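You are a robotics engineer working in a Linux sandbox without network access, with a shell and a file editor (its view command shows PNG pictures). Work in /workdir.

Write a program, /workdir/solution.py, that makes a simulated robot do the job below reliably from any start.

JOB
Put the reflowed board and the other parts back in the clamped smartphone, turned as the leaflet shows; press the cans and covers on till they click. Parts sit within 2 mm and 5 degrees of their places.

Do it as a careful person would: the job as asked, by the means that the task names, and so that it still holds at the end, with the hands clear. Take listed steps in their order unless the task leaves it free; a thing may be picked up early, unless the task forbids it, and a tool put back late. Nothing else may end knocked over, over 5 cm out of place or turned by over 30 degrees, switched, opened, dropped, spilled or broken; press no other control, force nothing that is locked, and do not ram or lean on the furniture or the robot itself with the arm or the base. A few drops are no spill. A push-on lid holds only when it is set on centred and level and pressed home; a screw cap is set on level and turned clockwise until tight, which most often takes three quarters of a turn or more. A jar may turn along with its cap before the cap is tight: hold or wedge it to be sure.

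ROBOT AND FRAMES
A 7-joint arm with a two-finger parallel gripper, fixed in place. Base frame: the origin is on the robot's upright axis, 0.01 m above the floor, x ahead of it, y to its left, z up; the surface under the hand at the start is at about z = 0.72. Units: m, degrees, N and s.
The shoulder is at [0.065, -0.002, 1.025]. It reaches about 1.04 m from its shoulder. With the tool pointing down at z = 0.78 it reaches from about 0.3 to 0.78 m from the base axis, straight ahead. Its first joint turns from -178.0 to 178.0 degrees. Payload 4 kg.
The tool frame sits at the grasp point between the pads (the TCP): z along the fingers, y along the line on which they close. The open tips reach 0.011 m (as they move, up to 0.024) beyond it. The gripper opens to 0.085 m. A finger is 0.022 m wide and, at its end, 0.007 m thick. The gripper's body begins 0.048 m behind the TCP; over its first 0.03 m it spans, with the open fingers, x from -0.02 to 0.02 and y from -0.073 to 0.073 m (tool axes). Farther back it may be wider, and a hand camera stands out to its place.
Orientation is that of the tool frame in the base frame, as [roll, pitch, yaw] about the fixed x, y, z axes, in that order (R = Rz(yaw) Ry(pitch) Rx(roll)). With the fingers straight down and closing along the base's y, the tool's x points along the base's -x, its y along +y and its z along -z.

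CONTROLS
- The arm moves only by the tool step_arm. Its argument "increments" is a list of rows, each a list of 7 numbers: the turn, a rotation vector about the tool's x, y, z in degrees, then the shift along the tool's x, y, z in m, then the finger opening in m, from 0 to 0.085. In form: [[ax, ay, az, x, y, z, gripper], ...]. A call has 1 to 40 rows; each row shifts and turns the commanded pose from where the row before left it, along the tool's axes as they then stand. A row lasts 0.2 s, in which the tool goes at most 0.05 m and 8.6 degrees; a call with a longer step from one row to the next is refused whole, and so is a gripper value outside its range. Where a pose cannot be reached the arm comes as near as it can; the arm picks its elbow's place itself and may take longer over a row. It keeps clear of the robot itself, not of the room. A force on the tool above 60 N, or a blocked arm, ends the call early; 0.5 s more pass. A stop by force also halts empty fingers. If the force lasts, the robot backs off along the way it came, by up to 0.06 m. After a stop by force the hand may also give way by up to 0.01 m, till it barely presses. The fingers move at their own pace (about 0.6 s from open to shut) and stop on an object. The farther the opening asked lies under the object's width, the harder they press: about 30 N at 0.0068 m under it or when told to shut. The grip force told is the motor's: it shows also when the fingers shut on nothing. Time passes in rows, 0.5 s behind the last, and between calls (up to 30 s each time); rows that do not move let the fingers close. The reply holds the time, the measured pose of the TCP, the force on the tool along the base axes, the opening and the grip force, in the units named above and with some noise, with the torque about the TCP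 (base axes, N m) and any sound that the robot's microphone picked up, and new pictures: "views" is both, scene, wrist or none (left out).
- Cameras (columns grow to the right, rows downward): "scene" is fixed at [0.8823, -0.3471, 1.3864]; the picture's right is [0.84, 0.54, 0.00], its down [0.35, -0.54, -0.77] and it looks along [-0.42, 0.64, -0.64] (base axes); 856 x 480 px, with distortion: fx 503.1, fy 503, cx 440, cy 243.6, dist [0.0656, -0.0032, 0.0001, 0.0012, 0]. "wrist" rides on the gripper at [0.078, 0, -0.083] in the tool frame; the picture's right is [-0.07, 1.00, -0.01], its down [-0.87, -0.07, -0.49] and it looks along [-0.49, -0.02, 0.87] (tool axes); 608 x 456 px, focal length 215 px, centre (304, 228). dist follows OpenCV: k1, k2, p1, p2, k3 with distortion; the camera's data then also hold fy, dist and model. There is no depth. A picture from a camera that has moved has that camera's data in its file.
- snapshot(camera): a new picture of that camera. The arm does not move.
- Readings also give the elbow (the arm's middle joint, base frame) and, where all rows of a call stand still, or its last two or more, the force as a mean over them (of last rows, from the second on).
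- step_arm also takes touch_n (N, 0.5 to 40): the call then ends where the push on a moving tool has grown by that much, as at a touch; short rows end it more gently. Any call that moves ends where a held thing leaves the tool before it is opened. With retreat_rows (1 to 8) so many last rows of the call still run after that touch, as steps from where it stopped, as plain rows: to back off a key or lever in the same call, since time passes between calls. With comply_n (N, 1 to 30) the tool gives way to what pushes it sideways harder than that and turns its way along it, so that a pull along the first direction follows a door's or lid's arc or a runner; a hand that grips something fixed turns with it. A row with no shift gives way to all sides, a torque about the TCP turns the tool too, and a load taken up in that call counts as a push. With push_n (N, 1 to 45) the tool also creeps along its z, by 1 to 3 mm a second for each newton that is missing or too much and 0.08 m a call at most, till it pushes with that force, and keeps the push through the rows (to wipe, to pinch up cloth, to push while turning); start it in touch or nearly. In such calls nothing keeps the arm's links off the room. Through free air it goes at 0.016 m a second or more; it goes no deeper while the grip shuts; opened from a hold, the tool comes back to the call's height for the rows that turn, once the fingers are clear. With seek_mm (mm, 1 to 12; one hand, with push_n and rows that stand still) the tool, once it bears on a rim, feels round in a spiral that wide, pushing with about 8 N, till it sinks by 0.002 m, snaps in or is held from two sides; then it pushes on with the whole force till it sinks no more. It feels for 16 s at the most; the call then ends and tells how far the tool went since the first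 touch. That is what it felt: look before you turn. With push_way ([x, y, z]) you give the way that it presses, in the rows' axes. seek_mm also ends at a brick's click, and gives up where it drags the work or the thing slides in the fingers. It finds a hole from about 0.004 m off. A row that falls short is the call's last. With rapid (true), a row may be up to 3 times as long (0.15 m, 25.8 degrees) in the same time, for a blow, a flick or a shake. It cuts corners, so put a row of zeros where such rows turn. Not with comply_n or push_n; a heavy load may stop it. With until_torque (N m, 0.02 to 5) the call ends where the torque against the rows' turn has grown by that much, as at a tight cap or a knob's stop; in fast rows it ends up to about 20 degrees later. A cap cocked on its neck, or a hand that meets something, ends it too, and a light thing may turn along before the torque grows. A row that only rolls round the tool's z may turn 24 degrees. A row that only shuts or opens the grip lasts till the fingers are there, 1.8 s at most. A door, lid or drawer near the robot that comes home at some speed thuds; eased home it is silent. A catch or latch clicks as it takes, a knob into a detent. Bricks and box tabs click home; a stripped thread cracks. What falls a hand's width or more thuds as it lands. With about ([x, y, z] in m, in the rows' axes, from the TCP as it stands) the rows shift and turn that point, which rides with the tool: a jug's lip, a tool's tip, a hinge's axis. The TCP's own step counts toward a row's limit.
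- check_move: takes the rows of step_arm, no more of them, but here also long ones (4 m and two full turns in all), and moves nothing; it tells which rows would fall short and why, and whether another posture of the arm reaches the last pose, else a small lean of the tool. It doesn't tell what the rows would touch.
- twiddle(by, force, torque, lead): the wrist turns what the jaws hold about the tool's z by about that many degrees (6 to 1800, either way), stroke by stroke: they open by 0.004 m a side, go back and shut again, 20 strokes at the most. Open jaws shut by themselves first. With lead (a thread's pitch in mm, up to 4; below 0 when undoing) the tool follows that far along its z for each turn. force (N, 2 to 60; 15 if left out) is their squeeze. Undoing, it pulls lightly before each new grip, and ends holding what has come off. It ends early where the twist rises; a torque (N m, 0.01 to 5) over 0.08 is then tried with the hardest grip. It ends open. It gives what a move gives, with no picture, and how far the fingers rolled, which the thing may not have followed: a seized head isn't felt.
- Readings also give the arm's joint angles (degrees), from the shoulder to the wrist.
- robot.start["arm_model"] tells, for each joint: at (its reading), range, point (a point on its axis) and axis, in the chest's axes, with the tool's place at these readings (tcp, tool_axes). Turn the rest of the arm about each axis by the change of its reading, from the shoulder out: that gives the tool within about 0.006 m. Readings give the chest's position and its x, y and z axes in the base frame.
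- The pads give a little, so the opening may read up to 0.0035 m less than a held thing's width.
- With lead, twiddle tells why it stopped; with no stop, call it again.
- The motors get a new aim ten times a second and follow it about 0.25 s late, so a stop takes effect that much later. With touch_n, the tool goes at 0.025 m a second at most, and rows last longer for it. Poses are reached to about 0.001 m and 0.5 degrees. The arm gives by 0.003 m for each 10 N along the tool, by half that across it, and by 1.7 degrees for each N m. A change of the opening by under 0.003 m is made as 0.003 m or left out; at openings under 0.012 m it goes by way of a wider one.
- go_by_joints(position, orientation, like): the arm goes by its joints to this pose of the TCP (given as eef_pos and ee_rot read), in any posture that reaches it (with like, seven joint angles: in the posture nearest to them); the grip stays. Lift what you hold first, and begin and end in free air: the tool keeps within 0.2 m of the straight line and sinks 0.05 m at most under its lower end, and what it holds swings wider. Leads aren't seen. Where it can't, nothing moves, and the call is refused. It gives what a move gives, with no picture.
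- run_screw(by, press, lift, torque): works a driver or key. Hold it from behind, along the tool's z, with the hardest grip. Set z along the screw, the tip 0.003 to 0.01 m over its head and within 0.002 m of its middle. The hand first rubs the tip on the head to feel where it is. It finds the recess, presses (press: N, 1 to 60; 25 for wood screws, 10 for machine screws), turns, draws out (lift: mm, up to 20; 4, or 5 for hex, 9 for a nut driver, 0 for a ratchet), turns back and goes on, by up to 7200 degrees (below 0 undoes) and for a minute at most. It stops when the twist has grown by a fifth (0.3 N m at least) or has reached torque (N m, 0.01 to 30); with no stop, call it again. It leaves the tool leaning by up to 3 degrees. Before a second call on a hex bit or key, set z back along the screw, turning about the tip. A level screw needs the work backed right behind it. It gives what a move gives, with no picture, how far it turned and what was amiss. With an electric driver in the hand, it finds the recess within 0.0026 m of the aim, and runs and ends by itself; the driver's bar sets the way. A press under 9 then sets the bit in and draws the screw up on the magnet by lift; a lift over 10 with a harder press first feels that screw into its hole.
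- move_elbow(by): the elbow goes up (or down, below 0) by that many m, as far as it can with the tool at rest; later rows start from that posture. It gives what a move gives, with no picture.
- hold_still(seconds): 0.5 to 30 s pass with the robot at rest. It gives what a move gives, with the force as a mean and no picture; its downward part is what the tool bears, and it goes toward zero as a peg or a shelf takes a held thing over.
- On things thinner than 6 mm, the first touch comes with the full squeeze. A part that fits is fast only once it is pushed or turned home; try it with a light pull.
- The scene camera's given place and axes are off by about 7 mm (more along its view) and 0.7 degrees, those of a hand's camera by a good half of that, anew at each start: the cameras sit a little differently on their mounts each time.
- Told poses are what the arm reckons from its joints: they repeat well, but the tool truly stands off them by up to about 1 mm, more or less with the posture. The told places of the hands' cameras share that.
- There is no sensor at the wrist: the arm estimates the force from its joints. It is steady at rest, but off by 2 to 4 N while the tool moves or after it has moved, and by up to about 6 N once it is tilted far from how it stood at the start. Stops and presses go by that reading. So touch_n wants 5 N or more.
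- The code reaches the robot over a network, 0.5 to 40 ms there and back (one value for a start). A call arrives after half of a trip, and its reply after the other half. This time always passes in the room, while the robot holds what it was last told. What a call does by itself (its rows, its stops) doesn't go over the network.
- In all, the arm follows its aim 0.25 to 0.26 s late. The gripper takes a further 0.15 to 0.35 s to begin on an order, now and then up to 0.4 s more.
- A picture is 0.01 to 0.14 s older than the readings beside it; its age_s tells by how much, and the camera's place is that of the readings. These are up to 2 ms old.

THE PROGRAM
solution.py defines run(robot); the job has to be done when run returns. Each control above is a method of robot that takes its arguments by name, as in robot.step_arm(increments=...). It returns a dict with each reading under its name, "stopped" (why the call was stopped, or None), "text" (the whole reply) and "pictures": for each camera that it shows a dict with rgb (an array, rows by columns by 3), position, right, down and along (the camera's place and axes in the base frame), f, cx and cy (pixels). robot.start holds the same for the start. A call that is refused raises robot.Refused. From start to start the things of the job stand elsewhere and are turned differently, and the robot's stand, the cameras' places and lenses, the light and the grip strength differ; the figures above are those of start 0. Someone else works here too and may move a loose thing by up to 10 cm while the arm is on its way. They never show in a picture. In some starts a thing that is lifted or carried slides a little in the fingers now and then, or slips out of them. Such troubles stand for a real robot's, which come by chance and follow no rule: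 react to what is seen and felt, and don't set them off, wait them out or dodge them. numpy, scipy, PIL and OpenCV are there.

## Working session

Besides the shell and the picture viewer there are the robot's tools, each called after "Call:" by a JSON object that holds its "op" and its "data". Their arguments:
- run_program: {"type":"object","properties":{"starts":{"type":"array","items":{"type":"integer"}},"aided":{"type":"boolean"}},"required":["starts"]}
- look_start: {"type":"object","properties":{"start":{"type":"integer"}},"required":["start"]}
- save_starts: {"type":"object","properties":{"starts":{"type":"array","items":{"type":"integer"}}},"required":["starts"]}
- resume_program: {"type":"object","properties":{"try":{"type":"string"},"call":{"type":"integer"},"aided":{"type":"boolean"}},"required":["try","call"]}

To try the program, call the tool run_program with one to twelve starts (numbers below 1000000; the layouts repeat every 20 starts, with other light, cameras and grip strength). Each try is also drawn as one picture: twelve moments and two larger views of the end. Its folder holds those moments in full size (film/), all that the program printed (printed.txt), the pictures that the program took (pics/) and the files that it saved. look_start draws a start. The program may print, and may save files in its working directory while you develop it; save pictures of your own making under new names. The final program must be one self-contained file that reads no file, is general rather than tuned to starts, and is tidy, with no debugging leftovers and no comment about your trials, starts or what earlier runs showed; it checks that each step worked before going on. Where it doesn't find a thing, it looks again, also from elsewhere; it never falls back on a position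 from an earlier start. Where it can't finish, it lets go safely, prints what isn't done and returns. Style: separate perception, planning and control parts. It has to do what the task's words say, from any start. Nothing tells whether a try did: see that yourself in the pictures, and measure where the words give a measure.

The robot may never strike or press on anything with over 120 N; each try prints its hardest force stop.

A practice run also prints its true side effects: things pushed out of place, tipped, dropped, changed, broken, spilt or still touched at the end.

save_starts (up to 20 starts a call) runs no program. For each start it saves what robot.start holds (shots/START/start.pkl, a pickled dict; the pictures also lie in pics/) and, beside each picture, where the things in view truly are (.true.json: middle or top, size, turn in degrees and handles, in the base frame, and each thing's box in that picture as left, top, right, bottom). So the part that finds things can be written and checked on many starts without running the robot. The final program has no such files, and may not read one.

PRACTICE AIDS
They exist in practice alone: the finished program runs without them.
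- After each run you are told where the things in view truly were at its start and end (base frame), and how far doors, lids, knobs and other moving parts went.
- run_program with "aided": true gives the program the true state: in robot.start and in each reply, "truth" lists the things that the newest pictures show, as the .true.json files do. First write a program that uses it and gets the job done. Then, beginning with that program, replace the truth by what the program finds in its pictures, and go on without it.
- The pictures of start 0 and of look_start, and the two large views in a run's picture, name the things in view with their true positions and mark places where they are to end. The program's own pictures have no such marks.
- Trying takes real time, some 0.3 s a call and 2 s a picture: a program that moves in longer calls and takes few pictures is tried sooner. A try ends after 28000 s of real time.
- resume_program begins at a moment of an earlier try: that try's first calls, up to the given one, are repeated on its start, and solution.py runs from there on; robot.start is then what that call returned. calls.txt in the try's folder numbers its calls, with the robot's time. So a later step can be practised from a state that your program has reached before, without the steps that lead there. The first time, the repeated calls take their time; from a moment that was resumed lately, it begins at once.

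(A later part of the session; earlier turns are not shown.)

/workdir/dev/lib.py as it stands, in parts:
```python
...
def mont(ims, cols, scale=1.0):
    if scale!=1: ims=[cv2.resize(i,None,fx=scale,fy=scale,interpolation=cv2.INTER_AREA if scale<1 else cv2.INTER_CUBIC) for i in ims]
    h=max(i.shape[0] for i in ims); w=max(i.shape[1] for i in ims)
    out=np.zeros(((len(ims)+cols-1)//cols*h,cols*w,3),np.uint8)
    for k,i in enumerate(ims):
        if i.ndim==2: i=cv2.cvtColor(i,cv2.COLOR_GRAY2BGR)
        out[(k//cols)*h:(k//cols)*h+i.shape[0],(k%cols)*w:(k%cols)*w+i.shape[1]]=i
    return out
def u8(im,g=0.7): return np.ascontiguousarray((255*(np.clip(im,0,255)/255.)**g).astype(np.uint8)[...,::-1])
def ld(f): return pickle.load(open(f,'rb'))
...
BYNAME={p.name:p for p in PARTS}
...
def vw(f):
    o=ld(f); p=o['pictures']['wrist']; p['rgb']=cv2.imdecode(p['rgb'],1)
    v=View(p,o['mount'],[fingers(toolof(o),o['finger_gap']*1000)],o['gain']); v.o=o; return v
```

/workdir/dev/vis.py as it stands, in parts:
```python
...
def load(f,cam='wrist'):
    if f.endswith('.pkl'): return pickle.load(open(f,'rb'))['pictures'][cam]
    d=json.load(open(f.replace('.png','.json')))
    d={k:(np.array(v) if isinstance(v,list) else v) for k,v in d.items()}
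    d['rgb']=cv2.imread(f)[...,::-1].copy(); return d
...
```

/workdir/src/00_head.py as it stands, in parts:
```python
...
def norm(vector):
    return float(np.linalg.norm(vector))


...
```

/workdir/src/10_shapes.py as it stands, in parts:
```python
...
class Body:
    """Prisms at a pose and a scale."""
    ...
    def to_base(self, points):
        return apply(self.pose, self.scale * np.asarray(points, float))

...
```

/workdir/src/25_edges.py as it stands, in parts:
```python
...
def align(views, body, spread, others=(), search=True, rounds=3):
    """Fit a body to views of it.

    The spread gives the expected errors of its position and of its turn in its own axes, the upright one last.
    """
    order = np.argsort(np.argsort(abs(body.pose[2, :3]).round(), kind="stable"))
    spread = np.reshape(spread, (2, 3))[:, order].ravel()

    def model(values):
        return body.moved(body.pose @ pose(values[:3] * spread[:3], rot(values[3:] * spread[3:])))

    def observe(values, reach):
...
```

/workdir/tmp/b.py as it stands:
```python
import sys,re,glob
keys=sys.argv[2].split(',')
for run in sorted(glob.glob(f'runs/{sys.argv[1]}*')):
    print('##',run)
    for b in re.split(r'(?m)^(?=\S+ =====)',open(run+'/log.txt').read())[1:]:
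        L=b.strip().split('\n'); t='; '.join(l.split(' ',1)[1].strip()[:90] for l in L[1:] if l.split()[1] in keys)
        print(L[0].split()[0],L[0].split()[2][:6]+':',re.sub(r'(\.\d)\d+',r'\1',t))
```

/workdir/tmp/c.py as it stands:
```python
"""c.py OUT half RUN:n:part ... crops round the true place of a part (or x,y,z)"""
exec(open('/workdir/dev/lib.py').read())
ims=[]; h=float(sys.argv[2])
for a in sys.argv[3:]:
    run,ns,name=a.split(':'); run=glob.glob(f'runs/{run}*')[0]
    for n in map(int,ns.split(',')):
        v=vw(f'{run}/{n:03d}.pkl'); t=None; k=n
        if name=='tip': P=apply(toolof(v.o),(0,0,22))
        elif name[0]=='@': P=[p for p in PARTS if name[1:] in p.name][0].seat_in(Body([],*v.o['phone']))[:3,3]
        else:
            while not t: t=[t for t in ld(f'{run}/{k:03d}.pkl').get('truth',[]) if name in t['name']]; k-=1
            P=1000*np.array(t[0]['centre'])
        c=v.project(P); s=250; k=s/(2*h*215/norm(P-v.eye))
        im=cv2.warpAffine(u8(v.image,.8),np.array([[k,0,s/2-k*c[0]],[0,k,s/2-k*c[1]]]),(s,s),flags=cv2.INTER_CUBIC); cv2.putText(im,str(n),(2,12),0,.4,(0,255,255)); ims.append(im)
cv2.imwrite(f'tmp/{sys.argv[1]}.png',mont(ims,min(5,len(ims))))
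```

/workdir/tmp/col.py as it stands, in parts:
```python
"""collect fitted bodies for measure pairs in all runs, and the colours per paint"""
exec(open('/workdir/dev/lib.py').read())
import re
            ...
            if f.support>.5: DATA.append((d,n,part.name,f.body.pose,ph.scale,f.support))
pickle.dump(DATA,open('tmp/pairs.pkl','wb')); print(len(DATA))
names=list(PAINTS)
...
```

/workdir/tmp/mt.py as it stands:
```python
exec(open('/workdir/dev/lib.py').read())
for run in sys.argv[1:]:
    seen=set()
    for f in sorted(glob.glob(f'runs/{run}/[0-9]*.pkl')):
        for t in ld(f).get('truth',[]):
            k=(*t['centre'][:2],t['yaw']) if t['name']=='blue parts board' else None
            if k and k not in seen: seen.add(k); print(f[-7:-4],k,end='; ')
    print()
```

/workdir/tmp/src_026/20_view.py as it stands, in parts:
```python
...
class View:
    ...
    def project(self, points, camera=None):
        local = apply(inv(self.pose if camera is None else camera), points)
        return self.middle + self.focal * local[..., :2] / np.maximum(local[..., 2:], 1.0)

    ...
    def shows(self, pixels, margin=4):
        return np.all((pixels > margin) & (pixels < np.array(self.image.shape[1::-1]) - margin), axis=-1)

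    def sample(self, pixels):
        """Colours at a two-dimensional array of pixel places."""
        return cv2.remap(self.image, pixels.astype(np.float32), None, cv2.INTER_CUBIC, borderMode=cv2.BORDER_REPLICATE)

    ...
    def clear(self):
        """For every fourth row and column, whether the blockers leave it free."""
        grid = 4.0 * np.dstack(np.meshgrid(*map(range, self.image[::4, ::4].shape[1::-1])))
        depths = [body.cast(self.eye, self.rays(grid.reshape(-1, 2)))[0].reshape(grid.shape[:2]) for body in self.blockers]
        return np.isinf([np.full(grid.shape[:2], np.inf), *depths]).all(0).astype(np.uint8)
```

View /workdir/tmp/c28a.png

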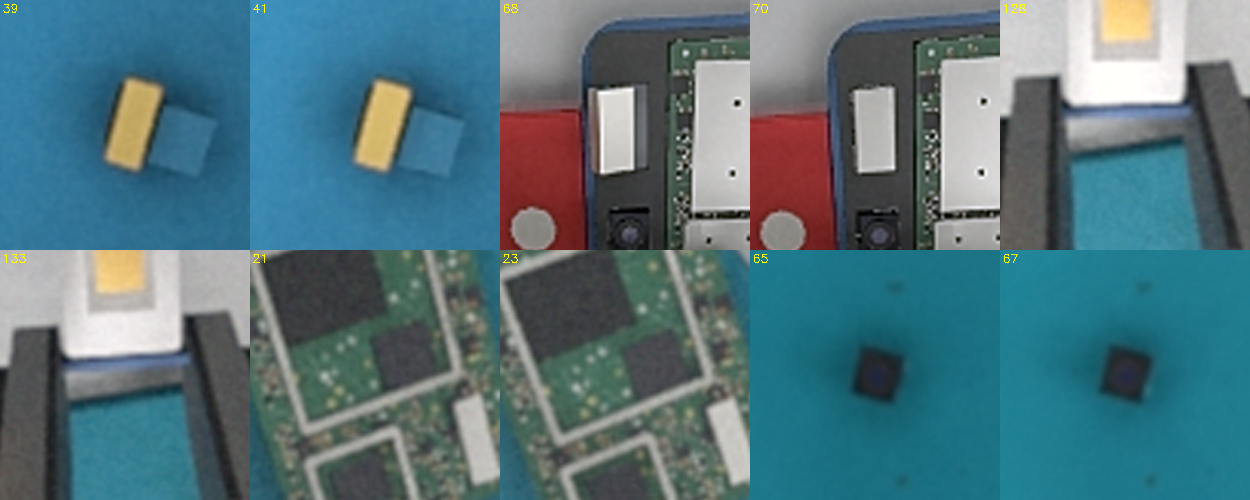

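```bash
cd /workdir && export OMP_NUM_THREADS=1 && cat > tmp/tr.py <<'E'
"""tr.py RUN name,name: when things truly moved"""
import pickle,glob,sys,numpy as np
for d in sorted(glob.glob('runs/'+sys.argv[1]+'*')):
    last={}
    for f in sorted(glob.glob(d+'/[0-9]*.pkl')):
        for t in pickle.load(open(f,'rb')).get('truth',[]):
            if any(k in t['name'] for k in sys.argv[2].split(',')):
                key=t['name']+str(np.round(t['size'][:2],2) if 'parts board' in t['name'] else '')
                v=np.r_[1000*np.array(t['centre']),t['yaw'],t.get('tilt',0)]
                if key in last and abs(v-last[key][1]).max()>1.5: print(d[-2:],key,last[key][0],'->',f[-7:-4],(v-last[key][1]).round())
                last[key]=f[-7:-4],v
E
python tmp/tr.py 028_start56 "wide,parts board"; python tmp/tr.py 02[78] "parts board"; python tmp/tr.py 027_start53 reflow; sed -n '60,68p' runs/027_start53/calls_log.txt | cut -c1-130; sed -n '61,68p' runs/028_start55/calls_log.txt | cut -c1-130; sed -n '56,65p' runs/028_start56/calls_log.txt | cut -c1-130;  python tmp/b.py 02[78] held | grep card
```

```text
56 blue parts board[0.21 0.27] 002 -> 002 [-362.  257.    0.  -16.    0.]
56 blue parts board[0.21 0.27] 002 -> 003 [ 362. -257.    0.   16.    0.]
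56 blue parts board[0.21 0.27] 003 -> 003 [-362.  257.    0.  -16.    0.]
56 blue parts board[0.21 0.27] 003 -> 004 [ 362. -257.    0.   16.    0.]
56 blue parts board[0.21 0.27] 004 -> 004 [-362.  257.    0.  -16.    0.]
56 blue parts board[0.21 0.27] 012 -> 013 [ 362. -257.    0.   16.    0.]
56 blue parts board[0.21 0.27] 013 -> 013 [-362.  257.    0.  -16.    0.]
56 blue parts board[0.21 0.27] 013 -> 014 [ 362. -257.    0.   16.    0.]
56 blue parts board[0.21 0.27] 015 -> 019 [-362.  257.    0.  -16.    0.]
56 wide camera 019 -> 020 [ 0.  1. -6.  3. 90.]
56 blue parts board[0.21 0.27] 019 -> 021 [ 362. -257.    0.   16.    0.]
56 blue parts board[0.21 0.27] 022 -> 022 [-361.  255.    0.  -17.    0.]
56 blue parts board[0.21 0.27] 022 -> 026 [ 361. -255.    0.   17.    0.]
56 blue parts board[0.21 0.27] 026 -> 026 [-361.  255.    0.  -17.    0.]
56 blue parts board[0.21 0.27] 026 -> 027 [ 361. -255.    0.   17.    0.]
56 blue parts board[0.21 0.27] 027 -> 027 [-361.  255.    0.  -17.    0.]
56 blue parts board[0.21 0.27] 028 -> 029 [ 361. -255.    0.   17.    0.]
56 blue parts board[0.21 0.27] 029 -> 029 [-361.  255.    0.  -17.    0.]
56 blue parts board[0.21 0.27] 030 -> 034 [ 361. -255.    0.   17.    0.]
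56 blue parts board[0.21 0.27] 034 -> 034 [-361.  255.    0.  -17.    0.]
56 blue parts board[0.21 0.27] 034 -> 035 [ 361. -255.    0.   17.    0.]
56 blue parts board[0.21 0.27] 035 -> 035 [-361.  255.    0.  -17.    0.]
56 blue parts board[0.21 0.27] 036 -> 037 [ 361. -255.    0.   17.    0.]
56 blue parts board[0.21 0.27] 037 -> 037 [-361.  255.    0.  -17.    0.]
56 blue parts board[0.21 0.27] 051 -> 051 [ 361. -255.    0.   17.    0.]
56 blue parts board[0.21 0.27] 051 -> 052 [-361.  255.    0.  -17.    0.]
56 blue parts board[0.21 0.27] 052 -> 052 [ 361. -255.    0.   17.    0.]
56 blue parts board[0.21 0.27] 052 -> 053 [-361.  255.    0.  -17.    0.]
56 blue parts board[0.21 0.27] 062 -> 062 [ 361. -255.    0.   17.    0.]
56 blue parts board[0.21 0.27] 062 -> 063 [-361.  255.    0.  -17.    0.]
56 blue parts board[0.21 0.27] 063 -> 063 [ 361. -255.    0.   17.    0.]
56 blue parts board[0.21 0.27] 063 -> 064 [-361.  255.    0.  -17.    0.]
56 blue parts board[0.21 0.27] 065 -> 066 [ 361. -255.    0.   17.    0.]
56 blue parts board[0.21 0.27] 066 -> 066 [-361.  255.    0.  -17.    0.]
56 blue parts board[0.21 0.27] 066 -> 067 [ 361. -255.    0.   17.    0.]
56 blue parts board[0.21 0.27] 067 -> 067 [-361.  255.    0.  -17.    0.]
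56 blue parts board[0.21 0.27] 067 -> 068 [ 361. -255.    0.   17.    0.]
56 blue parts board[0.21 0.27] 070 -> 070 [-361.  255.    0.  -17.    0.]
56 blue parts board[0.21 0.27] 070 -> 071 [ 361. -255.    0.   17.    0.]
56 blue parts board[0.21 0.27] 071 -> 071 [-361.  255.    0.  -17.    0.]
56 blue parts board[0.21 0.27] 071 -> 072 [ 361. -255.    0.   17.    0.]
56 blue parts board[0.21 0.27] 072 -> 072 [-361.  255.    0.  -17.    0.]
56 blue parts board[0.21 0.27] 072 -> 073 [ 361. -255.    0.   17.    0.]
56 blue parts board[0.21 0.27] 073 -> 073 [-361.  255.    0.  -17.    0.]
56 blue parts board[0.21 0.27] 073 -> 074 [ 361. -255.    0.   17.    0.]
56 blue parts board[0.21 0.27] 076 -> 076 [-361.  255.    0.  -17.    0.]
56 blue parts board[0.21 0.27] 076 -> 077 [ 361. -255.    0.   17.    0.]
56 blue parts board[0.21 0.27] 077 -> 077 [-361.  255.    0.  -17.    0.]
56 blue parts board[0.21 0.27] 077 -> 078 [ 361. -255.    0.   17.    0.]
56 blue parts board[0.21 0.27] 089 -> 093 [-361.  255.    0.  -17.    0.]
56 blue parts board[0.21 0.27] 117 -> 117 [ 361. -254.    0.   17.    0.]
56 blue parts board[0.21 0.27] 117 -> 118 [-361.  254.    0.  -17.    0.]
56 blue parts board[0.21 0.27] 118 -> 118 [ 361. -254.    0.   17.    0.]
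56 blue parts board[0.21 0.27] 118 -> 119 [-361.  254.    0.  -17.    0.]
56 blue parts board[0.21 0.27] 122 -> 122 [ 361. -254.    0.   17.    0.]
56 blue parts board[0.21 0.27] 122 -> 123 [-361.  254.    0.  -17.    0.]
56 blue parts board[0.21 0.27] 125 -> 125 [ 361. -254.    0.   17.    0.]
56 blue parts board[0.21 0.27] 125 -> 126 [-361.  254.    0.  -17.    0.]
56 blue parts board[0.21 0.27] 126 -> 126 [ 361. -254.    0.   17.    0.]
56 blue parts board[0.21 0.27] 126 -> 127 [-361.  254.    0.  -17.    0.]
56 blue parts board[0.21 0.27] 127 -> 127 [ 361. -254.    0.   17.    0.]
56 blue parts board[0.21 0.27] 127 -> 128 [-361.  254.    0.  -17.    0.]
56 blue parts board[0.21 0.27] 134 -> 134 [ 361. -254.    0.   17.    0.]
56 blue parts board[0.21 0.27] 134 -> 135 [-361.  254.    0.  -17.    0.]
56 blue parts board[0.21 0.27] 135 -> 135 [ 361. -254.    0.   17.    0.]
56 blue parts board[0.21 0.27] 135 -> 136 [-361.  254.    0.  -17.    0.]
56 blue parts board[0.21 0.27] 136 -> 141 [ 361. -254.    0.   17.    0.]
56 blue parts board[0.21 0.27] 141 -> 141 [-361.  254.    0.  -17.    0.]
56 blue parts board[0.21 0.27] 141 -> 142 [ 361. -254.    0.   17.    0.]
56 blue parts board[0.21 0.27] 142 -> 145 [-361.  254.    0.  -17.    0.]
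56 blue parts board[0.21 0.27] 150 -> 150 [ 361. -254.    0.   17.    0.]
56 blue parts board[0.21 0.27] 150 -> 151 [-361.  254.    0.  -17.    0.]
56 blue parts board[0.21 0.27] 151 -> 151 [ 361. -254.    0.   17.    0.]
56 blue parts board[0.21 0.27] 151 -> 152 [-361.  254.    0.  -17.    0.]
56 blue parts board[0.21 0.27] 152 -> 152 [ 361. -254.    0.   17.    0.]
56 blue parts board[0.21 0.27] 152 -> 153 [-361.  254.    0.  -17.    0.]
56 blue parts board[0.21 0.27] 153 -> 153 [ 361. -254.    0.   17.    0.]
56 blue parts board[0.21 0.27] 156 -> 156 [-361.  254.    0.  -17.    0.]
56 blue parts board[0.21 0.27] 156 -> 157 [ 361. -254.    0.   17.    0.]
56 blue parts board[0.21 0.27] 162 -> 162 [-361.  254.    0.  -17.    0.]
56 blue parts board[0.21 0.27] 162 -> 163 [ 361. -254.    0.   17.    0.]
56 blue parts board[0.21 0.27] 164 -> 164 [-361.  254.    0.  -17.    0.]
53 blue parts board[0.21 0.27] 002 -> 002 [ 33. 439.   0.   1.   0.]
53 blue parts board[0.21 0.27] 002 -> 003 [ -33. -439.    0.   -1.    0.]
53 blue parts board[0.21 0.27] 003 -> 003 [ 33. 439.   0.   1.   0.]
53 blue parts board[0.21 0.27] 003 -> 004 [ -33. -439.    0.   -1.    0.]
53 blue parts board[0.21 0.27] 004 -> 004 [ 33. 439.   0.   1.   0.]
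53 blue parts board[0.21 0.27] 007 -> 007 [ -33. -439.    0.   -1.    0.]
53 blue parts board[0.21 0.27] 016 -> 018 [ 33. 439.   0.   1.   0.]
53 blue parts board[0.21 0.27] 019 -> 022 [ 1. -2.  0. -1.  0.]
53 blue parts board[0.21 0.27] 022 -> 025 [ -34. -437.    0.    0.    0.]
53 blue parts board[0.21 0.27] 026 -> 026 [ 34. 437.   0.   0.   0.]
53 blue parts board[0.21 0.27] 026 -> 030 [ -34. -437.    0.    0.    0.]
53 blue parts board[0.21 0.27] 030 -> 030 [ 34. 437.   0.   0.   0.]
53 blue parts board[0.21 0.27] 030 -> 031 [ -34. -437.    0.    0.    0.]
53 blue parts board[0.21 0.27] 031 -> 031 [ 34. 437.   0.   0.   0.]
53 blue parts board[0.21 0.27] 032 -> 033 [ -34. -437.    0.    0.    0.]
53 blue parts board[0.21 0.27] 033 -> 033 [ 34. 437.   0.   0.   0.]
53 blue parts board[0.21 0.27] 033 -> 038 [ -34. -437.    0.    0.    0.]
53 blue parts board[0.21 0.27] 038 -> 038 [ 34. 437.   0.   0.   0.]
53 blue parts board[0.21 0.27] 038 -> 039 [ -34. -437.    0.    0.    0.]
53 blue parts board[0.21 0.27] 039 -> 039 [ 34. 437.   0.   0.   0.]
53 blue parts board[0.21 0.27] 040 -> 041 [ -34. -437.    0.    0.    0.]
53 blue parts board[0.21 0.27] 041 -> 041 [ 34. 437.   0.   0.   0.]
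53 blue parts board[0.21 0.27] 046 -> 046 [ -34. -437.    0.    0.    0.]
53 blue parts board[0.21 0.27] 046 -> 047 [ 34. 437.   0.   0.   0.]
53 blue parts board[0.21 0.27] 054 -> 054 [ -34. -437.    0.    0.    0.]
53 blue parts board[0.21 0.27] 054 -> 060 [ 34. 437.   0.   0.   0.]
53 blue parts board[0.21 0.27] 060 -> 066 [ -34. -437.    0.    0.    0.]
53 blue parts board[0.21 0.27] 068 -> 069 [ 34. 437.   0.   0.   0.]
53 blue parts board[0.21 0.27] 075 -> 075 [ -34. -437.    0.    0.    0.]
53 blue parts board[0.21 0.27] 075 -> 076 [ 34. 437.   0.   0.   0.]
53 blue parts board[0.21 0.27] 076 -> 076 [ -34. -437.    0.    0.    0.]
53 blue parts board[0.21 0.27] 076 -> 077 [ 34. 437.   0.   0.   0.]
53 blue parts board[0.21 0.27] 077 -> 077 [ -34. -437.    0.    0.    0.]
53 blue parts board[0.21 0.27] 077 -> 078 [ 34. 437.   0.   0.   0.]
53 blue parts board[0.21 0.27] 078 -> 078 [ -34. -437.    0.    0.    0.]
53 blue parts board[0.21 0.27] 078 -> 079 [ 34. 437.   0.   0.   0.]
53 blue parts board[0.21 0.27] 079 -> 079 [ -34. -437.    0.    0.    0.]
53 blue parts board[0.21 0.27] 079 -> 081 [ 34. 437.   0.   0.   0.]
53 blue parts board[0.21 0.27] 081 -> 081 [ -34. -437.    0.    0.    0.]
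53 blue parts board[0.21 0.27] 081 -> 084 [ 34. 437.   0.   0.   0.]
53 blue parts board[0.21 0.27] 084 -> 084 [ -34. -437.    0.    0.    0.]
53 blue parts board[0.21 0.27] 084 -> 085 [ 34. 437.   0.   0.   0.]
53 blue parts board[0.21 0.27] 085 -> 085 [ -34. -437.    0.    0.    0.]
53 blue parts board[0.21 0.27] 085 -> 086 [ 34. 437.   0.   0.   0.]
53 blue parts board[0.21 0.27] 090 -> 090 [ -34. -437.    0.    0.    0.]
53 blue parts board[0.21 0.27] 090 -> 091 [ 34. 437.   0.   0.   0.]
53 blue parts board[0.21 0.27] 097 -> 097 [ -34. -437.    0.    0.    0.]
53 blue parts board[0.21 0.27] 097 -> 098 [ 34. 437.   0.   0.   0.]
53 blue parts board[0.21 0.27] 098 -> 098 [ -34. -437.    0.    0.    0.]
53 blue parts board[0.21 0.27] 098 -> 099 [ 34. 437.   0.   0.   0.]
53 blue parts board[0.21 0.27] 099 -> 099 [ -34. -437.    0.    0.    0.]
53 blue parts board[0.21 0.27] 104 -> 104 [ 34. 437.   0.   0.   0.]
53 blue parts board[0.21 0.27] 104 -> 105 [ -34. -437.    0.    0.    0.]
53 blue parts board[0.21 0.27] 108 -> 109 [ 34. 437.   0.   0.   0.]
53 blue parts board[0.21 0.27] 110 -> 110 [ -34. -437.    0.    0.    0.]
53 blue parts board[0.21 0.27] 110 -> 111 [ 34. 437.   0.   0.   0.]
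53 blue parts board[0.21 0.27] 111 -> 111 [ -34. -437.    0.    0.    0.]
53 blue parts board[0.21 0.27] 114 -> 114 [ 34. 437.   0.   0.   0.]
53 blue parts board[0.21 0.27] 114 -> 116 [ -34. -437.    0.    0.    0.]
53 blue parts board[0.21 0.27] 116 -> 116 [ 34. 437.   0.   0.   0.]
53 blue parts board[0.21 0.27] 116 -> 117 [ -34. -437.    0.    0.    0.]
53 blue parts board[0.21 0.27] 117 -> 117 [ 34. 437.   0.   0.   0.]
53 blue parts board[0.21 0.27] 117 -> 118 [ -34. -437.    0.    0.    0.]
53 blue parts board[0.21 0.27] 119 -> 119 [ 34. 437.   0.   0.   0.]
53 blue parts board[0.21 0.27] 119 -> 120 [ -34. -437.    0.    0.    0.]
53 blue parts board[0.21 0.27] 125 -> 125 [ 34. 437.   0.   0.   0.]
53 blue parts board[0.21 0.27] 125 -> 126 [ -34. -437.    0.    0.    0.]
53 blue parts board[0.21 0.27] 127 -> 127 [ 34. 437.   0.   0.   0.]
53 blue parts board[0.21 0.27] 127 -> 129 [ -34. -437.    0.    0.    0.]
53 blue parts board[0.21 0.27] 132 -> 132 [ 34. 437.   0.   0.   0.]
53 blue parts board[0.21 0.27] 132 -> 133 [ -34. -437.    0.    0.    0.]
53 blue parts board[0.21 0.27] 133 -> 133 [ 34. 437.   0.   0.   0.]
53 blue parts board[0.21 0.27] 133 -> 134 [ -34. -437.    0.    0.    0.]
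53 blue parts board[0.21 0.27] 134 -> 134 [ 34. 437.   0.   0.   0.]
53 blue parts board[0.21 0.27] 134 -> 135 [ -34. -437.    0.    0.    0.]
53 blue parts board[0.21 0.27] 135 -> 135 [ 34. 437.   0.   0.   0.]
53 blue parts board[0.21 0.27] 135 -> 136 [ -34. -437.    0.    0.    0.]
53 blue parts board[0.21 0.27] 136 -> 136 [ 34. 437.   0.   0.   0.]
20 blue parts board[0.22 0.29] 024 -> 058 [-362.  273.    0.    6.    0.]
20 blue parts board[0.22 0.29] 093 -> 094 [ 362. -272.    0.   -6.    0.]
20 blue parts board[0.22 0.29] 117 -> 129 [-362.  272.    0.    6.    0.]
20 blue parts board[0.22 0.29] 131 -> 133 [ 362. -272.    0.   -6.    0.]
20 blue parts board[0.22 0.29] 133 -> 134 [-362.  272.    0.    6.    0.]
20 blue parts board[0.22 0.29] 147 -> 154 [ 362. -273.    0.   -6.    0.]
20 blue parts board[0.22 0.29] 154 -> 159 [-362.  273.    0.    6.    0.]
20 blue parts board[0.22 0.29] 161 -> 163 [ 362. -273.    0.   -6.    0.]
45 blue parts board[0.2  0.26] 002 -> 002 [-287.  357.    0.   36.    0.]
45 blue parts board[0.2  0.26] 002 -> 003 [ 287. -357.    0.  -36.    0.]
45 blue parts board[0.2  0.26] 003 -> 003 [-287.  357.    0.   36.    0.]
45 blue parts board[0.2  0.26] 004 -> 004 [ 287. -357.    0.  -36.    0.]
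45 blue parts board[0.2  0.26] 004 -> 005 [-287.  357.    0.   36.    0.]
45 blue parts board[0.2  0.26] 005 -> 005 [ 287. -357.    0.  -36.    0.]
45 blue parts board[0.2  0.26] 005 -> 006 [-287.  357.    0.   36.    0.]
45 blue parts board[0.2  0.26] 007 -> 007 [ 287. -357.    0.  -36.    0.]
45 blue parts board[0.2  0.26] 013 -> 013 [-287.  357.    0.   36.    0.]
45 blue parts board[0.2  0.26] 013 -> 014 [ 287. -357.    0.  -36.    0.]
45 blue parts board[0.2  0.26] 020 -> 020 [-287.  357.    0.   36.    0.]
45 blue parts board[0.2  0.26] 020 -> 021 [ 287. -357.    0.  -36.    0.]
45 blue parts board[0.2  0.26] 021 -> 021 [-287.  357.    0.   36.    0.]
45 blue parts board[0.2  0.26] 021 -> 022 [ 287. -357.    0.  -36.    0.]
45 blue parts board[0.2  0.26] 022 -> 022 [-287.  357.    0.   36.    0.]
45 blue parts board[0.2  0.26] 026 -> 026 [ 287. -357.    0.  -36.    0.]
45 blue parts board[0.2  0.26] 026 -> 027 [-287.  357.    0.   36.    0.]
45 blue parts board[0.2  0.26] 027 -> 027 [ 287. -357.    0.  -36.    0.]
45 blue parts board[0.2  0.26] 027 -> 028 [-287.  357.    0.   36.    0.]
45 blue parts board[0.2  0.26] 029 -> 029 [ 287. -357.    0.  -36.    0.]
45 blue parts board[0.2  0.26] 029 -> 030 [-287.  357.    0.   36.    0.]
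45 blue parts board[0.2  0.26] 033 -> 034 [ 287. -357.    0.  -36.    0.]
45 blue parts board[0.2  0.26] 034 -> 034 [-287.  357.    0.   36.    0.]
45 blue parts board[0.2  0.26] 034 -> 035 [ 287. -357.    0.  -36.    0.]
45 blue parts board[0.2  0.26] 035 -> 035 [-287.  357.    0.   36.    0.]
45 blue parts board[0.2  0.26] 036 -> 037 [ 287. -357.    0.  -36.    0.]
45 blue parts board[0.2  0.26] 037 -> 037 [-287.  357.    0.   36.    0.]
45 blue parts board[0.2  0.26] 042 -> 042 [ 287. -357.    0.  -36.    0.]
45 blue parts board[0.2  0.26] 042 -> 043 [-287.  357.    0.   36.    0.]
45 blue parts board[0.2  0.26] 043 -> 043 [ 287. -357.    0.  -36.    0.]
45 blue parts board[0.2  0.26] 043 -> 048 [-287.  357.    0.   36.    0.]
45 blue parts board[0.2  0.26] 050 -> 050 [ 287. -357.    0.  -36.    0.]
45 blue parts board[0.2  0.26] 050 -> 052 [-287.  357.    0.   36.    0.]
45 blue parts board[0.2  0.26] 069 -> 069 [ 287. -357.    0.  -36.    0.]
45 blue parts board[0.2  0.26] 069 -> 070 [-287.  357.    0.   36.    0.]
45 blue parts board[0.2  0.26] 070 -> 070 [ 287. -357.    0.  -36.    0.]
45 blue parts board[0.2  0.26] 070 -> 071 [-287.  357.    0.   36.    0.]
45 blue parts board[0.2  0.26] 071 -> 071 [ 287. -357.    0.  -36.    0.]
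< truncated lines 207-233 >
....   36.    0.]
45 blue parts board[0.2  0.26] 117 -> 118 [ 287. -358.    0.  -36.    0.]
45 blue parts board[0.2  0.26] 118 -> 118 [-287.  358.    0.   36.    0.]
45 blue parts board[0.2  0.26] 118 -> 119 [ 287. -358.    0.  -36.    0.]
45 blue parts board[0.2  0.26] 121 -> 122 [-287.  358.    0.   36.    0.]
45 blue parts board[0.2  0.26] 122 -> 122 [ 287. -358.    0.  -36.    0.]
45 blue parts board[0.2  0.26] 122 -> 123 [-287.  358.    0.   36.    0.]
45 blue parts board[0.2  0.26] 123 -> 123 [ 287. -358.    0.  -36.    0.]
45 blue parts board[0.2  0.26] 123 -> 124 [-287.  358.    0.   36.    0.]
45 blue parts board[0.2  0.26] 124 -> 124 [ 287. -358.    0.  -36.    0.]
45 blue parts board[0.2  0.26] 124 -> 125 [-287.  358.    0.   36.    0.]
45 blue parts board[0.2  0.26] 125 -> 125 [ 287. -358.    0.  -36.    0.]
45 blue parts board[0.2  0.26] 125 -> 126 [-287.  358.    0.   36.    0.]
45 blue parts board[0.2  0.26] 126 -> 126 [ 287. -358.    0.  -36.    0.]
55 blue parts board[0.22 0.28] 004 -> 004 [-66. 457.   0. -25.   0.]
55 blue parts board[0.22 0.28] 004 -> 005 [  66. -457.    0.   25.    0.]
55 blue parts board[0.22 0.28] 005 -> 005 [-66. 457.   0. -25.   0.]
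55 blue parts board[0.22 0.28] 012 -> 013 [  66. -457.    0.   25.    0.]
55 blue parts board[0.22 0.28] 013 -> 013 [-66. 457.   0. -25.   0.]
55 blue parts board[0.22 0.28] 013 -> 014 [  66. -457.    0.   25.    0.]
55 blue parts board[0.22 0.28] 016 -> 017 [-66. 457.   0. -25.   0.]
55 blue parts board[0.22 0.28] 023 -> 023 [  66. -458.    0.   25.    0.]
55 blue parts board[0.22 0.28] 023 -> 025 [-66. 458.   0. -25.   0.]
55 blue parts board[0.22 0.28] 027 -> 028 [  66. -458.    0.   25.    0.]
55 blue parts board[0.22 0.28] 030 -> 030 [-66. 458.   0. -25.   0.]
55 blue parts board[0.22 0.28] 030 -> 034 [  66. -458.    0.   25.    0.]
55 blue parts board[0.22 0.28] 037 -> 040 [-66. 458.   0. -25.   0.]
55 blue parts board[0.22 0.28] 040 -> 042 [  66. -458.    0.   25.    0.]
55 blue parts board[0.22 0.28] 046 -> 050 [-66. 458.   0. -25.   0.]
55 blue parts board[0.22 0.28] 051 -> 052 [  66. -458.    0.   25.    0.]
55 blue parts board[0.22 0.28] 052 -> 056 [-66. 458.   0. -25.   0.]
55 blue parts board[0.22 0.28] 058 -> 058 [  66. -458.    0.   25.    0.]
55 blue parts board[0.22 0.28] 058 -> 059 [-66. 458.   0. -25.   0.]
55 blue parts board[0.22 0.28] 059 -> 059 [  66. -458.    0.   25.    0.]
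55 blue parts board[0.22 0.28] 059 -> 060 [-66. 458.   0. -25.   0.]
55 blue parts board[0.22 0.28] 060 -> 060 [  66. -458.    0.   25.    0.]
55 blue parts board[0.22 0.28] 060 -> 061 [-66. 458.   0. -25.   0.]
55 blue parts board[0.22 0.28] 064 -> 064 [  66. -458.    0.   25.    0.]
55 blue parts board[0.22 0.28] 070 -> 077 [-66. 458.   0. -25.   0.]
55 blue parts board[0.22 0.28] 077 -> 077 [  66. -458.    0.   25.    0.]
55 blue parts board[0.22 0.28] 077 -> 078 [-66. 458.   0. -25.   0.]
55 blue parts board[0.22 0.28] 081 -> 081 [  66. -458.    0.   25.    0.]
55 blue parts board[0.22 0.28] 081 -> 082 [-66. 458.   0. -25.   0.]
55 blue parts board[0.22 0.28] 082 -> 082 [  66. -458.    0.   25.    0.]
55 blue parts board[0.22 0.28] 082 -> 083 [-66. 458.   0. -25.   0.]
55 blue parts board[0.22 0.28] 083 -> 083 [  66. -458.    0.   25.    0.]
55 blue parts board[0.22 0.28] 083 -> 084 [-66. 458.   0. -25.   0.]
55 blue parts board[0.22 0.28] 084 -> 084 [  66. -458.    0.   25.    0.]
55 blue parts board[0.22 0.28] 084 -> 085 [-66. 458.   0. -25.   0.]
55 blue parts board[0.22 0.28] 088 -> 088 [  66. -458.    0.   25.    0.]
55 blue parts board[0.22 0.28] 088 -> 089 [-66. 458.   0. -25.   0.]
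55 blue parts board[0.22 0.28] 089 -> 089 [  66. -458.    0.   25.    0.]
55 blue parts board[0.22 0.28] 089 -> 090 [-66. 458.   0. -25.   0.]
55 blue parts board[0.22 0.28] 090 -> 090 [  66. -458.    0.   25.    0.]
55 blue parts board[0.22 0.28] 090 -> 091 [-66. 458.   0. -25.   0.]
55 blue parts board[0.22 0.28] 093 -> 094 [  66. -458.    0.   25.    0.]
55 blue parts board[0.22 0.28] 095 -> 096 [-66. 458.   0. -25.   0.]
55 blue parts board[0.22 0.28] 099 -> 104 [  66. -458.    0.   25.    0.]
55 blue parts board[0.22 0.28] 104 -> 109 [-66. 458.   0. -25.   0.]
55 blue parts board[0.22 0.28] 111 -> 117 [  66. -458.    0.   25.    0.]
55 blue parts board[0.22 0.28] 125 -> 125 [-67. 458.   0. -25.   0.]
55 blue parts board[0.22 0.28] 125 -> 127 [  67. -458.    0.   25.    0.]
55 blue parts board[0.22 0.28] 127 -> 127 [-67. 458.   0. -25.   0.]
55 blue parts board[0.22 0.28] 127 -> 129 [  65. -458.    0.   25.    0.]
55 blue parts board[0.22 0.28] 129 -> 129 [-65. 458.   0. -25.   0.]
55 blue parts board[0.22 0.28] 129 -> 130 [  65. -458.    0.   25.    0.]
55 blue parts board[0.22 0.28] 130 -> 130 [-65. 458.   0. -25.   0.]
55 blue parts board[0.22 0.28] 130 -> 132 [  65. -458.    0.   25.    0.]
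55 blue parts board[0.22 0.28] 132 -> 132 [-65. 458.   0. -25.   0.]
55 blue parts board[0.22 0.28] 132 -> 134 [  65. -458.    0.   25.    0.]
55 blue parts board[0.22 0.28] 145 -> 145 [-65. 458.   0. -25.   0.]
55 blue parts board[0.22 0.28] 145 -> 146 [  65. -458.    0.   25.    0.]
55 blue parts board[0.22 0.28] 146 -> 146 [-65. 458.   0. -25.   0.]
55 blue parts board[0.22 0.28] 147 -> 147 [  65. -458.    0.   25.    0.]
55 blue parts board[0.22 0.28] 148 -> 148 [-65. 458.   0. -25.   0.]
55 blue parts board[0.22 0.28] 149 -> 149 [  65. -458.    0.   25.    0.]
56 blue parts board[0.21 0.27] 002 -> 002 [-362.  257.    0.  -16.    0.]
56 blue parts board[0.21 0.27] 002 -> 003 [ 362. -257.    0.   16.    0.]
56 blue parts board[0.21 0.27] 003 -> 003 [-362.  257.    0.  -16.    0.]
56 blue parts board[0.21 0.27] 003 -> 004 [ 362. -257.    0.   16.    0.]
56 blue parts board[0.21 0.27] 004 -> 004 [-362.  257.    0.  -16.    0.]
56 blue parts board[0.21 0.27] 012 -> 013 [ 362. -257.    0.   16.    0.]
56 blue parts board[0.21 0.27] 013 -> 013 [-362.  257.    0.  -16.    0.]
56 blue parts board[0.21 0.27] 013 -> 014 [ 362. -257.    0.   16.    0.]
56 blue parts board[0.21 0.27] 015 -> 019 [-362.  257.    0.  -16.    0.]
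56 blue parts board[0.21 0.27] 019 -> 021 [ 362. -257.    0.   16.    0.]
56 blue parts board[0.21 0.27] 022 -> 022 [-361.  255.    0.  -17.    0.]
56 blue parts board[0.21 0.27] 022 -> 026 [ 361. -255.    0.   17.    0.]
56 blue parts board[0.21 0.27] 026 -> 026 [-361.  255.    0.  -17.    0.]
56 blue parts board[0.21 0.27] 026 -> 027 [ 361. -255.    0.   17.    0.]
56 blue parts board[0.21 0.27] 027 -> 027 [-361.  255.    0.  -17.    0.]
56 blue parts board[0.21 0.27] 028 -> 029 [ 361. -255.    0.   17.    0.]
56 blue parts board[0.21 0.27] 029 -> 029 [-361.  255.    0.  -17.    0.]
56 blue parts board[0.21 0.27] 030 -> 034 [ 361. -255.    0.   17.    0.]
56 blue parts board[0.21 0.27] 034 -> 034 [-361.  255.    0.  -17.    0.]
56 blue parts board[0.21 0.27] 034 -> 035 [ 361. -255.    0.   17.    0.]
56 blue parts board[0.21 0.27] 035 -> 035 [-361.  255.    0.  -17.    0.]
56 blue parts board[0.21 0.27] 036 -> 037 [ 361. -255.    0.   17.    0.]
56 blue parts board[0.21 0.27] 037 -> 037 [-361.  255.    0.  -17.    0.]
56 blue parts board[0.21 0.27] 051 -> 051 [ 361. -255.    0.   17.    0.]
56 blue parts board[0.21 0.27] 051 -> 052 [-361.  255.    0.  -17.    0.]
56 blue parts board[0.21 0.27] 052 -> 052 [ 361. -255.    0.   17.    0.]
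56 blue parts board[0.21 0.27] 052 -> 053 [-361.  255.    0.  -17.    0.]
56 blue parts board[0.21 0.27] 062 -> 062 [ 361. -255.    0.   17.    0.]
56 blue parts board[0.21 0.27] 062 -> 063 [-361.  255.    0.  -17.    0.]
56 blue parts board[0.21 0.27] 063 -> 063 [ 361. -255.    0.   17.    0.]
56 blue parts board[0.21 0.27] 063 -> 064 [-361.  255.    0.  -17.    0.]
56 blue parts board[0.21 0.27] 065 -> 066 [ 361. -255.    0.   17.    0.]
56 blue parts board[0.21 0.27] 066 -> 066 [-361.  255.    0.  -17.    0.]
56 blue parts board[0.21 0.27] 066 -> 067 [ 361. -255.    0.   17.    0.]
56 blue parts board[0.21 0.27] 067 -> 067 [-361.  255.    0.  -17.    0.]
56 blue parts board[0.21 0.27] 067 -> 068 [ 361. -255.    0.   17.    0.]
56 blue parts board[0.21 0.27] 070 -> 070 [-361.  255.    0.  -17.    0.]
56 blue parts board[0.21 0.27] 070 -> 071 [ 361. -255.    0.   17.    0.]
56 blue parts board[0.21 0.27] 071 -> 071 [-361.  255.    0.  -17.    0.]
56 blue parts board[0.21 0.27] 071 -> 072 [ 361. -255.    0.   17.    0.]
56 blue parts board[0.21 0.27] 072 -> 072 [-361.  255.    0.  -17.    0.]
56 blue parts board[0.21 0.27] 072 -> 073 [ 361. -255.    0.   17.    0.]
56 blue parts board[0.21 0.27] 073 -> 073 [-361.  255.    0.  -17.    0.]
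56 blue parts board[0.21 0.27] 073 -> 074 [ 361. -255.    0.   17.    0.]
56 blue parts board[0.21 0.27] 076 -> 076 [-361.  255.    0.  -17.    0.]
56 blue parts board[0.21 0.27] 076 -> 077 [ 361. -255.    0.   17.    0.]
56 blue parts board[0.21 0.27] 077 -> 077 [-361.  255.    0.  -17.    0.]
56 blue parts board[0.21 0.27] 077 -> 078 [ 361. -255.    0.   17.    0.]
56 blue parts board[0.21 0.27] 089 -> 093 [-361.  255.    0.  -17.    0.]
56 blue parts board[0.21 0.27] 117 -> 117 [ 361. -254.    0.   17.    0.]
56 blue parts board[0.21 0.27] 117 -> 118 [-361.  254.    0.  -17.    0.]
56 blue parts board[0.21 0.27] 118 -> 118 [ 361. -254.    0.   17.    0.]
56 blue parts board[0.21 0.27] 118 -> 119 [-361.  254.    0.  -17.    0.]
56 blue parts board[0.21 0.27] 122 -> 122 [ 361. -254.    0.   17.    0.]
56 blue parts board[0.21 0.27] 122 -> 123 [-361.  254.    0.  -17.    0.]
56 blue parts board[0.21 0.27] 125 -> 125 [ 361. -254.    0.   17.    0.]
56 blue parts board[0.21 0.27] 125 -> 126 [-361.  254.    0.  -17.    0.]
56 blue parts board[0.21 0.27] 126 -> 126 [ 361. -254.    0.   17.    0.]
56 blue parts board[0.21 0.27] 126 -> 127 [-361.  254.    0.  -17.    0.]
56 blue parts board[0.21 0.27] 127 -> 127 [ 361. -254.    0.   17.    0.]
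56 blue parts board[0.21 0.27] 127 -> 128 [-361.  254.    0.  -17.    0.]
56 blue parts board[0.21 0.27] 134 -> 134 [ 361. -254.    0.   17.    0.]
56 blue parts board[0.21 0.27] 134 -> 135 [-361.  254.    0.  -17.    0.]
56 blue parts board[0.21 0.27] 135 -> 135 [ 361. -254.    0.   17.    0.]
56 blue parts board[0.21 0.27] 135 -> 136 [-361.  254.    0.  -17.    0.]
56 blue parts board[0.21 0.27] 136 -> 141 [ 361. -254.    0.   17.    0.]
56 blue parts board[0.21 0.27] 141 -> 141 [-361.  254.    0.  -17.    0.]
56 blue parts board[0.21 0.27] 141 -> 142 [ 361. -254.    0.   17.    0.]
56 blue parts board[0.21 0.27] 142 -> 145 [-361.  254.    0.  -17.    0.]
56 blue parts board[0.21 0.27] 150 -> 150 [ 361. -254.    0.   17.    0.]
56 blue parts board[0.21 0.27] 150 -> 151 [-361.  254.    0.  -17.    0.]
56 blue parts board[0.21 0.27] 151 -> 151 [ 361. -254.    0.   17.    0.]
56 blue parts board[0.21 0.27] 151 -> 152 [-361.  254.    0.  -17.    0.]
56 blue parts board[0.21 0.27] 152 -> 152 [ 361. -254.    0.   17.    0.]
56 blue parts board[0.21 0.27] 152 -> 153 [-361.  254.    0.  -17.    0.]
56 blue parts board[0.21 0.27] 153 -> 153 [ 361. -254.    0.   17.    0.]
56 blue parts board[0.21 0.27] 156 -> 156 [-361.  254.    0.  -17.    0.]
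56 blue parts board[0.21 0.27] 156 -> 157 [ 361. -254.    0.   17.    0.]
56 blue parts board[0.21 0.27] 162 -> 162 [-361.  254.    0.  -17.    0.]
56 blue parts board[0.21 0.27] 162 -> 163 [ 361. -254.    0.   17.    0.]
56 blue parts board[0.21 0.27] 164 -> 164 [-361.  254.    0.  -17.    0.]
53 reflowed main board 019 -> 020 [-6. -4.  0.  7.  0.]
53 reflowed main board 023 -> 024 [ -44. -201.   34. -212.    1.]
53 reflowed main board 024 -> 025 [  0.   0. -20.   1.  -1.]
59 128.8 [711.6 -34.7 795.7] err [-0.22 -0.28 -0.03] [-180.0, 0.1, -159.8] F [-0.6, 1.0, 1.0] gap 54.7 0.0 
60 129.8 [711 -34.8 774.7] err [-0.82 -0.38 -0.13] [-180.0, 0.1, -159.8] F [0.1, 0.1, 1.0] gap 54.7 0.1 
61 130.5 [712 -34.1 772.7] err [0.18 0.32 0.17] [-180.0, 0.1, -159.8] F [-0.1, 0.4, 1.2] gap 54.7 0.1 
62 131.2 [711.9 -34.2 770.2] err [0.08 0.22 0.07] [-180.0, 0.1, -159.8] F [-0.2, 0.4, 1.2] gap 54.7 0.0 
63 131.9 [711.7 -33.9 767.9] err [-0.12 0.52 0.07] [-180.0, 0.1, -159.8] F [-0.2, 0.4, 1.2] gap 54.7 0.1 
64 133.2 [711.9 -32.8 768.7] err [0.08 1.62 0.87] [179.8, -0.2, -159.6] F [-1.4, 3.1, 2.8] gap 43.2 18.3 
65 134.1 [711.9 -34.9 774.1] err [0.08 -0.48 0.27] [-179.9, -0.3, -159.7] F [-0.1, 0.0, 0.6] gap 43.2 18.1 
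66 135.6 [711.2 -34.6 803.2] err [-0.62 -0.18 0.07] [-179.9, -0.2, -159.7] F [0.9, -0.4, 0.4] gap 39.2 0.0 stopped in row 3: the h
67 136.4 [711.3 -34.6 803.2] err [-0.46 -0.21 0] [-179.9, -0.2, -159.7] F [0.8, -0.5, 0.3] gap 39.2 0.0 
60 120.7 [619.1 322.9 764.6] err [0.09 0.36 -0.17] [-179.8, 0.0, 135.3] F [-1.1, 0.4, -0.8] gap 55.1 0.1 
61 121.4 [619.2 322.9 762.1] err [0.19 0.36 -0.27] [-179.9, 0.0, 135.3] F [0.6, -0.2, 0.2] gap 55.1 0.0 
62 122.1 [619 322.7 760.1] err [-0.01 0.16 0.03] [-179.9, 0.0, 135.3] F [0.4, -0.6, -1.7] gap 55.1 0.1 
63 122.8 [619 322.7 757.9] err [-0.01 0.16 0.23] [-179.9, 0.0, 135.3] F [0.1, -0.1, -2.6] gap 55.1 0.1 
64 124.1 [618.6 322.3 758] err [-0.41 -0.24 0.33] [-179.7, -0.1, 135.3] F [-1.2, -1.2, -0.1] gap 43.2 18.0 
65 125.0 [619.1 323.4 763.6] err [0.09 0.86 -0.07] [-179.8, -0.1, 135.3] F [-0.4, -1.2, -0.9] gap 43.2 17.7 
66 126.3 [619.1 322.4 793.4] err [0.09 -0.14 0.23] [-180.0, 0.0, 135.3] F [0.9, 0.7, -2.4] gap 40.8 0.1 stopped in row 3: the held
67 127.0 [619.1 322.4 793.2] err [0.14 -0.14 0] [-179.9, 0.0, 135.3] F [0.8, 0.8, -2.3] gap 40.8 0.0 
55 117.8 [485.8 450.4 792.7] err [0.12 -0.38 1.04] [-179.9, 0.2, 26.7] F [0.4, 1.9, 3.6] gap 84.7 0.0 
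56 118.9 [485.8 450.4 792.7] err [-0.21 -0.2 -0.17] [-179.9, 0.2, 26.7] F [0.5, 1.9, 3.5] gap 54.1 0.1 
57 119.9 [485.8 450.5 772.3] err [-0.21 -0.1 -0.07] [-179.9, 0.2, 26.7] F [0.2, 2.3, 1.0] gap 54.1 0.0 
58 120.6 [485.9 450.3 770.4] err [-0.11 -0.3 0.33] [-179.9, 0.2, 26.7] F [0.8, 1.5, 0.1] gap 54.1 0.0 
59 121.3 [486 450.5 768] err [-0.01 -0.1 0.23] [-179.9, 0.1, 26.7] F [-1.3, 0.5, 1.3] gap 54.1 0.0 
60 122.1 [485.7 450.5 765.4] err [-0.31 -0.1 0.03] [-179.9, 0.2, 26.7] F [-1.4, 1.7, 2.4] gap 54.1 0.1 
61 123.4 [485.3 451.5 766.3] err [-0.71 0.9 0.93] [-179.7, 0.1, 26.8] F [-1.7, 3.6, 2.8] gap 42.2 17.4 
62 124.3 [486.4 450.5 771.6] err [0.39 -0.1 0.23] [-179.8, 0.1, 26.7] F [0.8, -0.2, 0.9] gap 42.2 17.0 
63 125.5 [485.3 450.9 800.6] err [-0.71 0.3 0.33] [-179.8, 0.1, 26.8] F [-0.2, 0.4, 1.9] gap 42.2 16.8 
64 127.9 [596.7 353.1 800] err [110.69 -97.5 -0.27] [-179.9, -0.1, 46.8] F [-0.6, 2.8, 1.7] gap 42.2 17.1 
860/167 card: held 0.9 137 [0.1 -0.5 0.1] [0.0 1.0 1.5]
745/124 card: held 0.8 121 [0.0 -0.2 -0.2] [0.1 0.3 -0.3]
867/174 card: held 0.7 143 [0.3 -0.2 -0.5] [0.0 -0.6 0.2]
792/124 card: held 0.8 140 [0.0 0.3 -0.1] [-0.1 1.3 -0.0]
690/114 card: held 0.8 113 [0.2 -0.3 -1.5] [0.0 -0.2 1.6]
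684/114 card: held 0.9 133 [0.2 0.1 -0.1] [0.1 -0.4 -0.8]
799/124 card: held 0.5 130 [0.1 -0.3 0.1] [-0.1 -0.3 3.9]
861/128 card: held 0.6 126 [0.0 0.1 -0.5] [-0.0 -0.0 1]
776/161 card: held 0.8 122 [-0.1 0.1 -0.5] [0.0 0.1 0.6]
```

```bash
cd /workdir && export OMP_NUM_THREADS=1 && sed -i "s/if any(k in t\['name'\] for k in sys.argv\[2\].split(',')):/if any(k in t['name'] for k in sys.argv[2].split(',')) and 'parts board' not in t['name']:/" tmp/tr.py
grep -c "left the tool" runs/02[3-6]*/log.txt | tr '\n' ' '; grep -m1 "left the tool" runs/025_start55/log.txt | cut -c1-60; python tmp/c.py c28b 38 027_start53:17,18,19:reflow 028_start56:17,18,19:reflow 028_start55:17,19:reflow 028_start26:18,19:reflow
```

```text
runs/023_start20/log.txt:1 runs/023_start22/log.txt:0 runs/024_start11/log.txt:0 runs/024_start20/log.txt:0 runs/025_start41/log.txt:0 runs/025_start43/log.txt:0 runs/025_start45/log.txt:2 runs/025_start46/log.txt:0 runs/025_start50/log.txt:0 runs/025_start55/log.txt:0 runs/026_start43/log.txt:0 runs/026_start45/log.txt:0 
```

View /workdir/tmp/c28b.png

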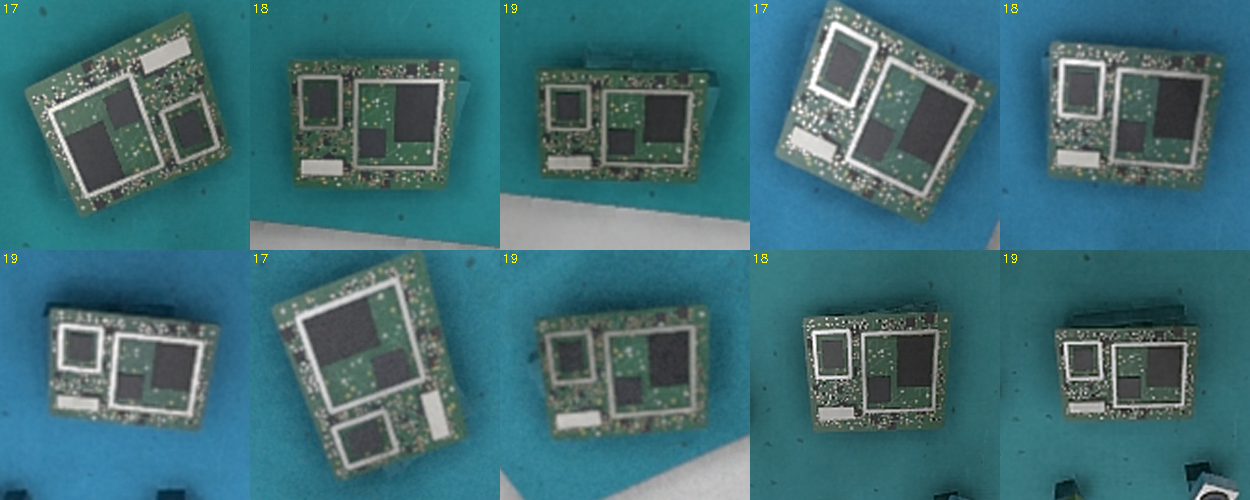

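```bash
cd /workdir && export OMP_NUM_THREADS=1 && cat > tmp/ped.py <<'E'
exec(open('/workdir/dev/lib.py').read())
DATA=ld('tmp/pairs.pkl'); ims=[]; h=float(sys.argv[3]); done=set()
for d,n,name,T,s,_ in DATA[::-1]:
    k=int(d.split('start')[1])%20
    if sys.argv[2] not in name or d[5:8] in('025','026') or k in done: continue
    done.add(k); part=BYNAME[name]; best=None
    for f in sorted(glob.glob(d+'/[0-9]*.pkl'))[n+7:n+40]:
        o=ld(f); e=1000*np.array(o['pictures']['wrist']['position']); c=norm((e-T[:3,3])[:2])
        if best is None or c<best[0]:
            v=vw(f); px=v.project(T[:3,3])
            if v.shows(px,50) and v.clear[int(px[1]/4),int(px[0]/4)]: best=c,v
    if not best: continue
    v=best[1]; g=np.dstack(np.meshgrid(np.linspace(-h,h,220),np.linspace(h,-h,220),0)); b=Body(part.prisms,T,s)
    im=v.sample(v.project(b.to_base(g))); m=np.median(im,(0,1)); im=u8((im-m)*3+m,1)
    w,l=np.array(part.size[:2])/2*110/h; cv2.rectangle(im,(int(110-w),int(110-l)),(int(110+w),int(110+l)),(0,0,255)); cv2.putText(im,d[-2:],(2,12),0,.4,(0,255,255)); ims.append(im)
cv2.imwrite(f'tmp/{sys.argv[1]}.png',mont(ims,5))
E
python tmp/col.py | head -1; python tmp/ped.py ped1 reflow 36
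```

```text
246
```

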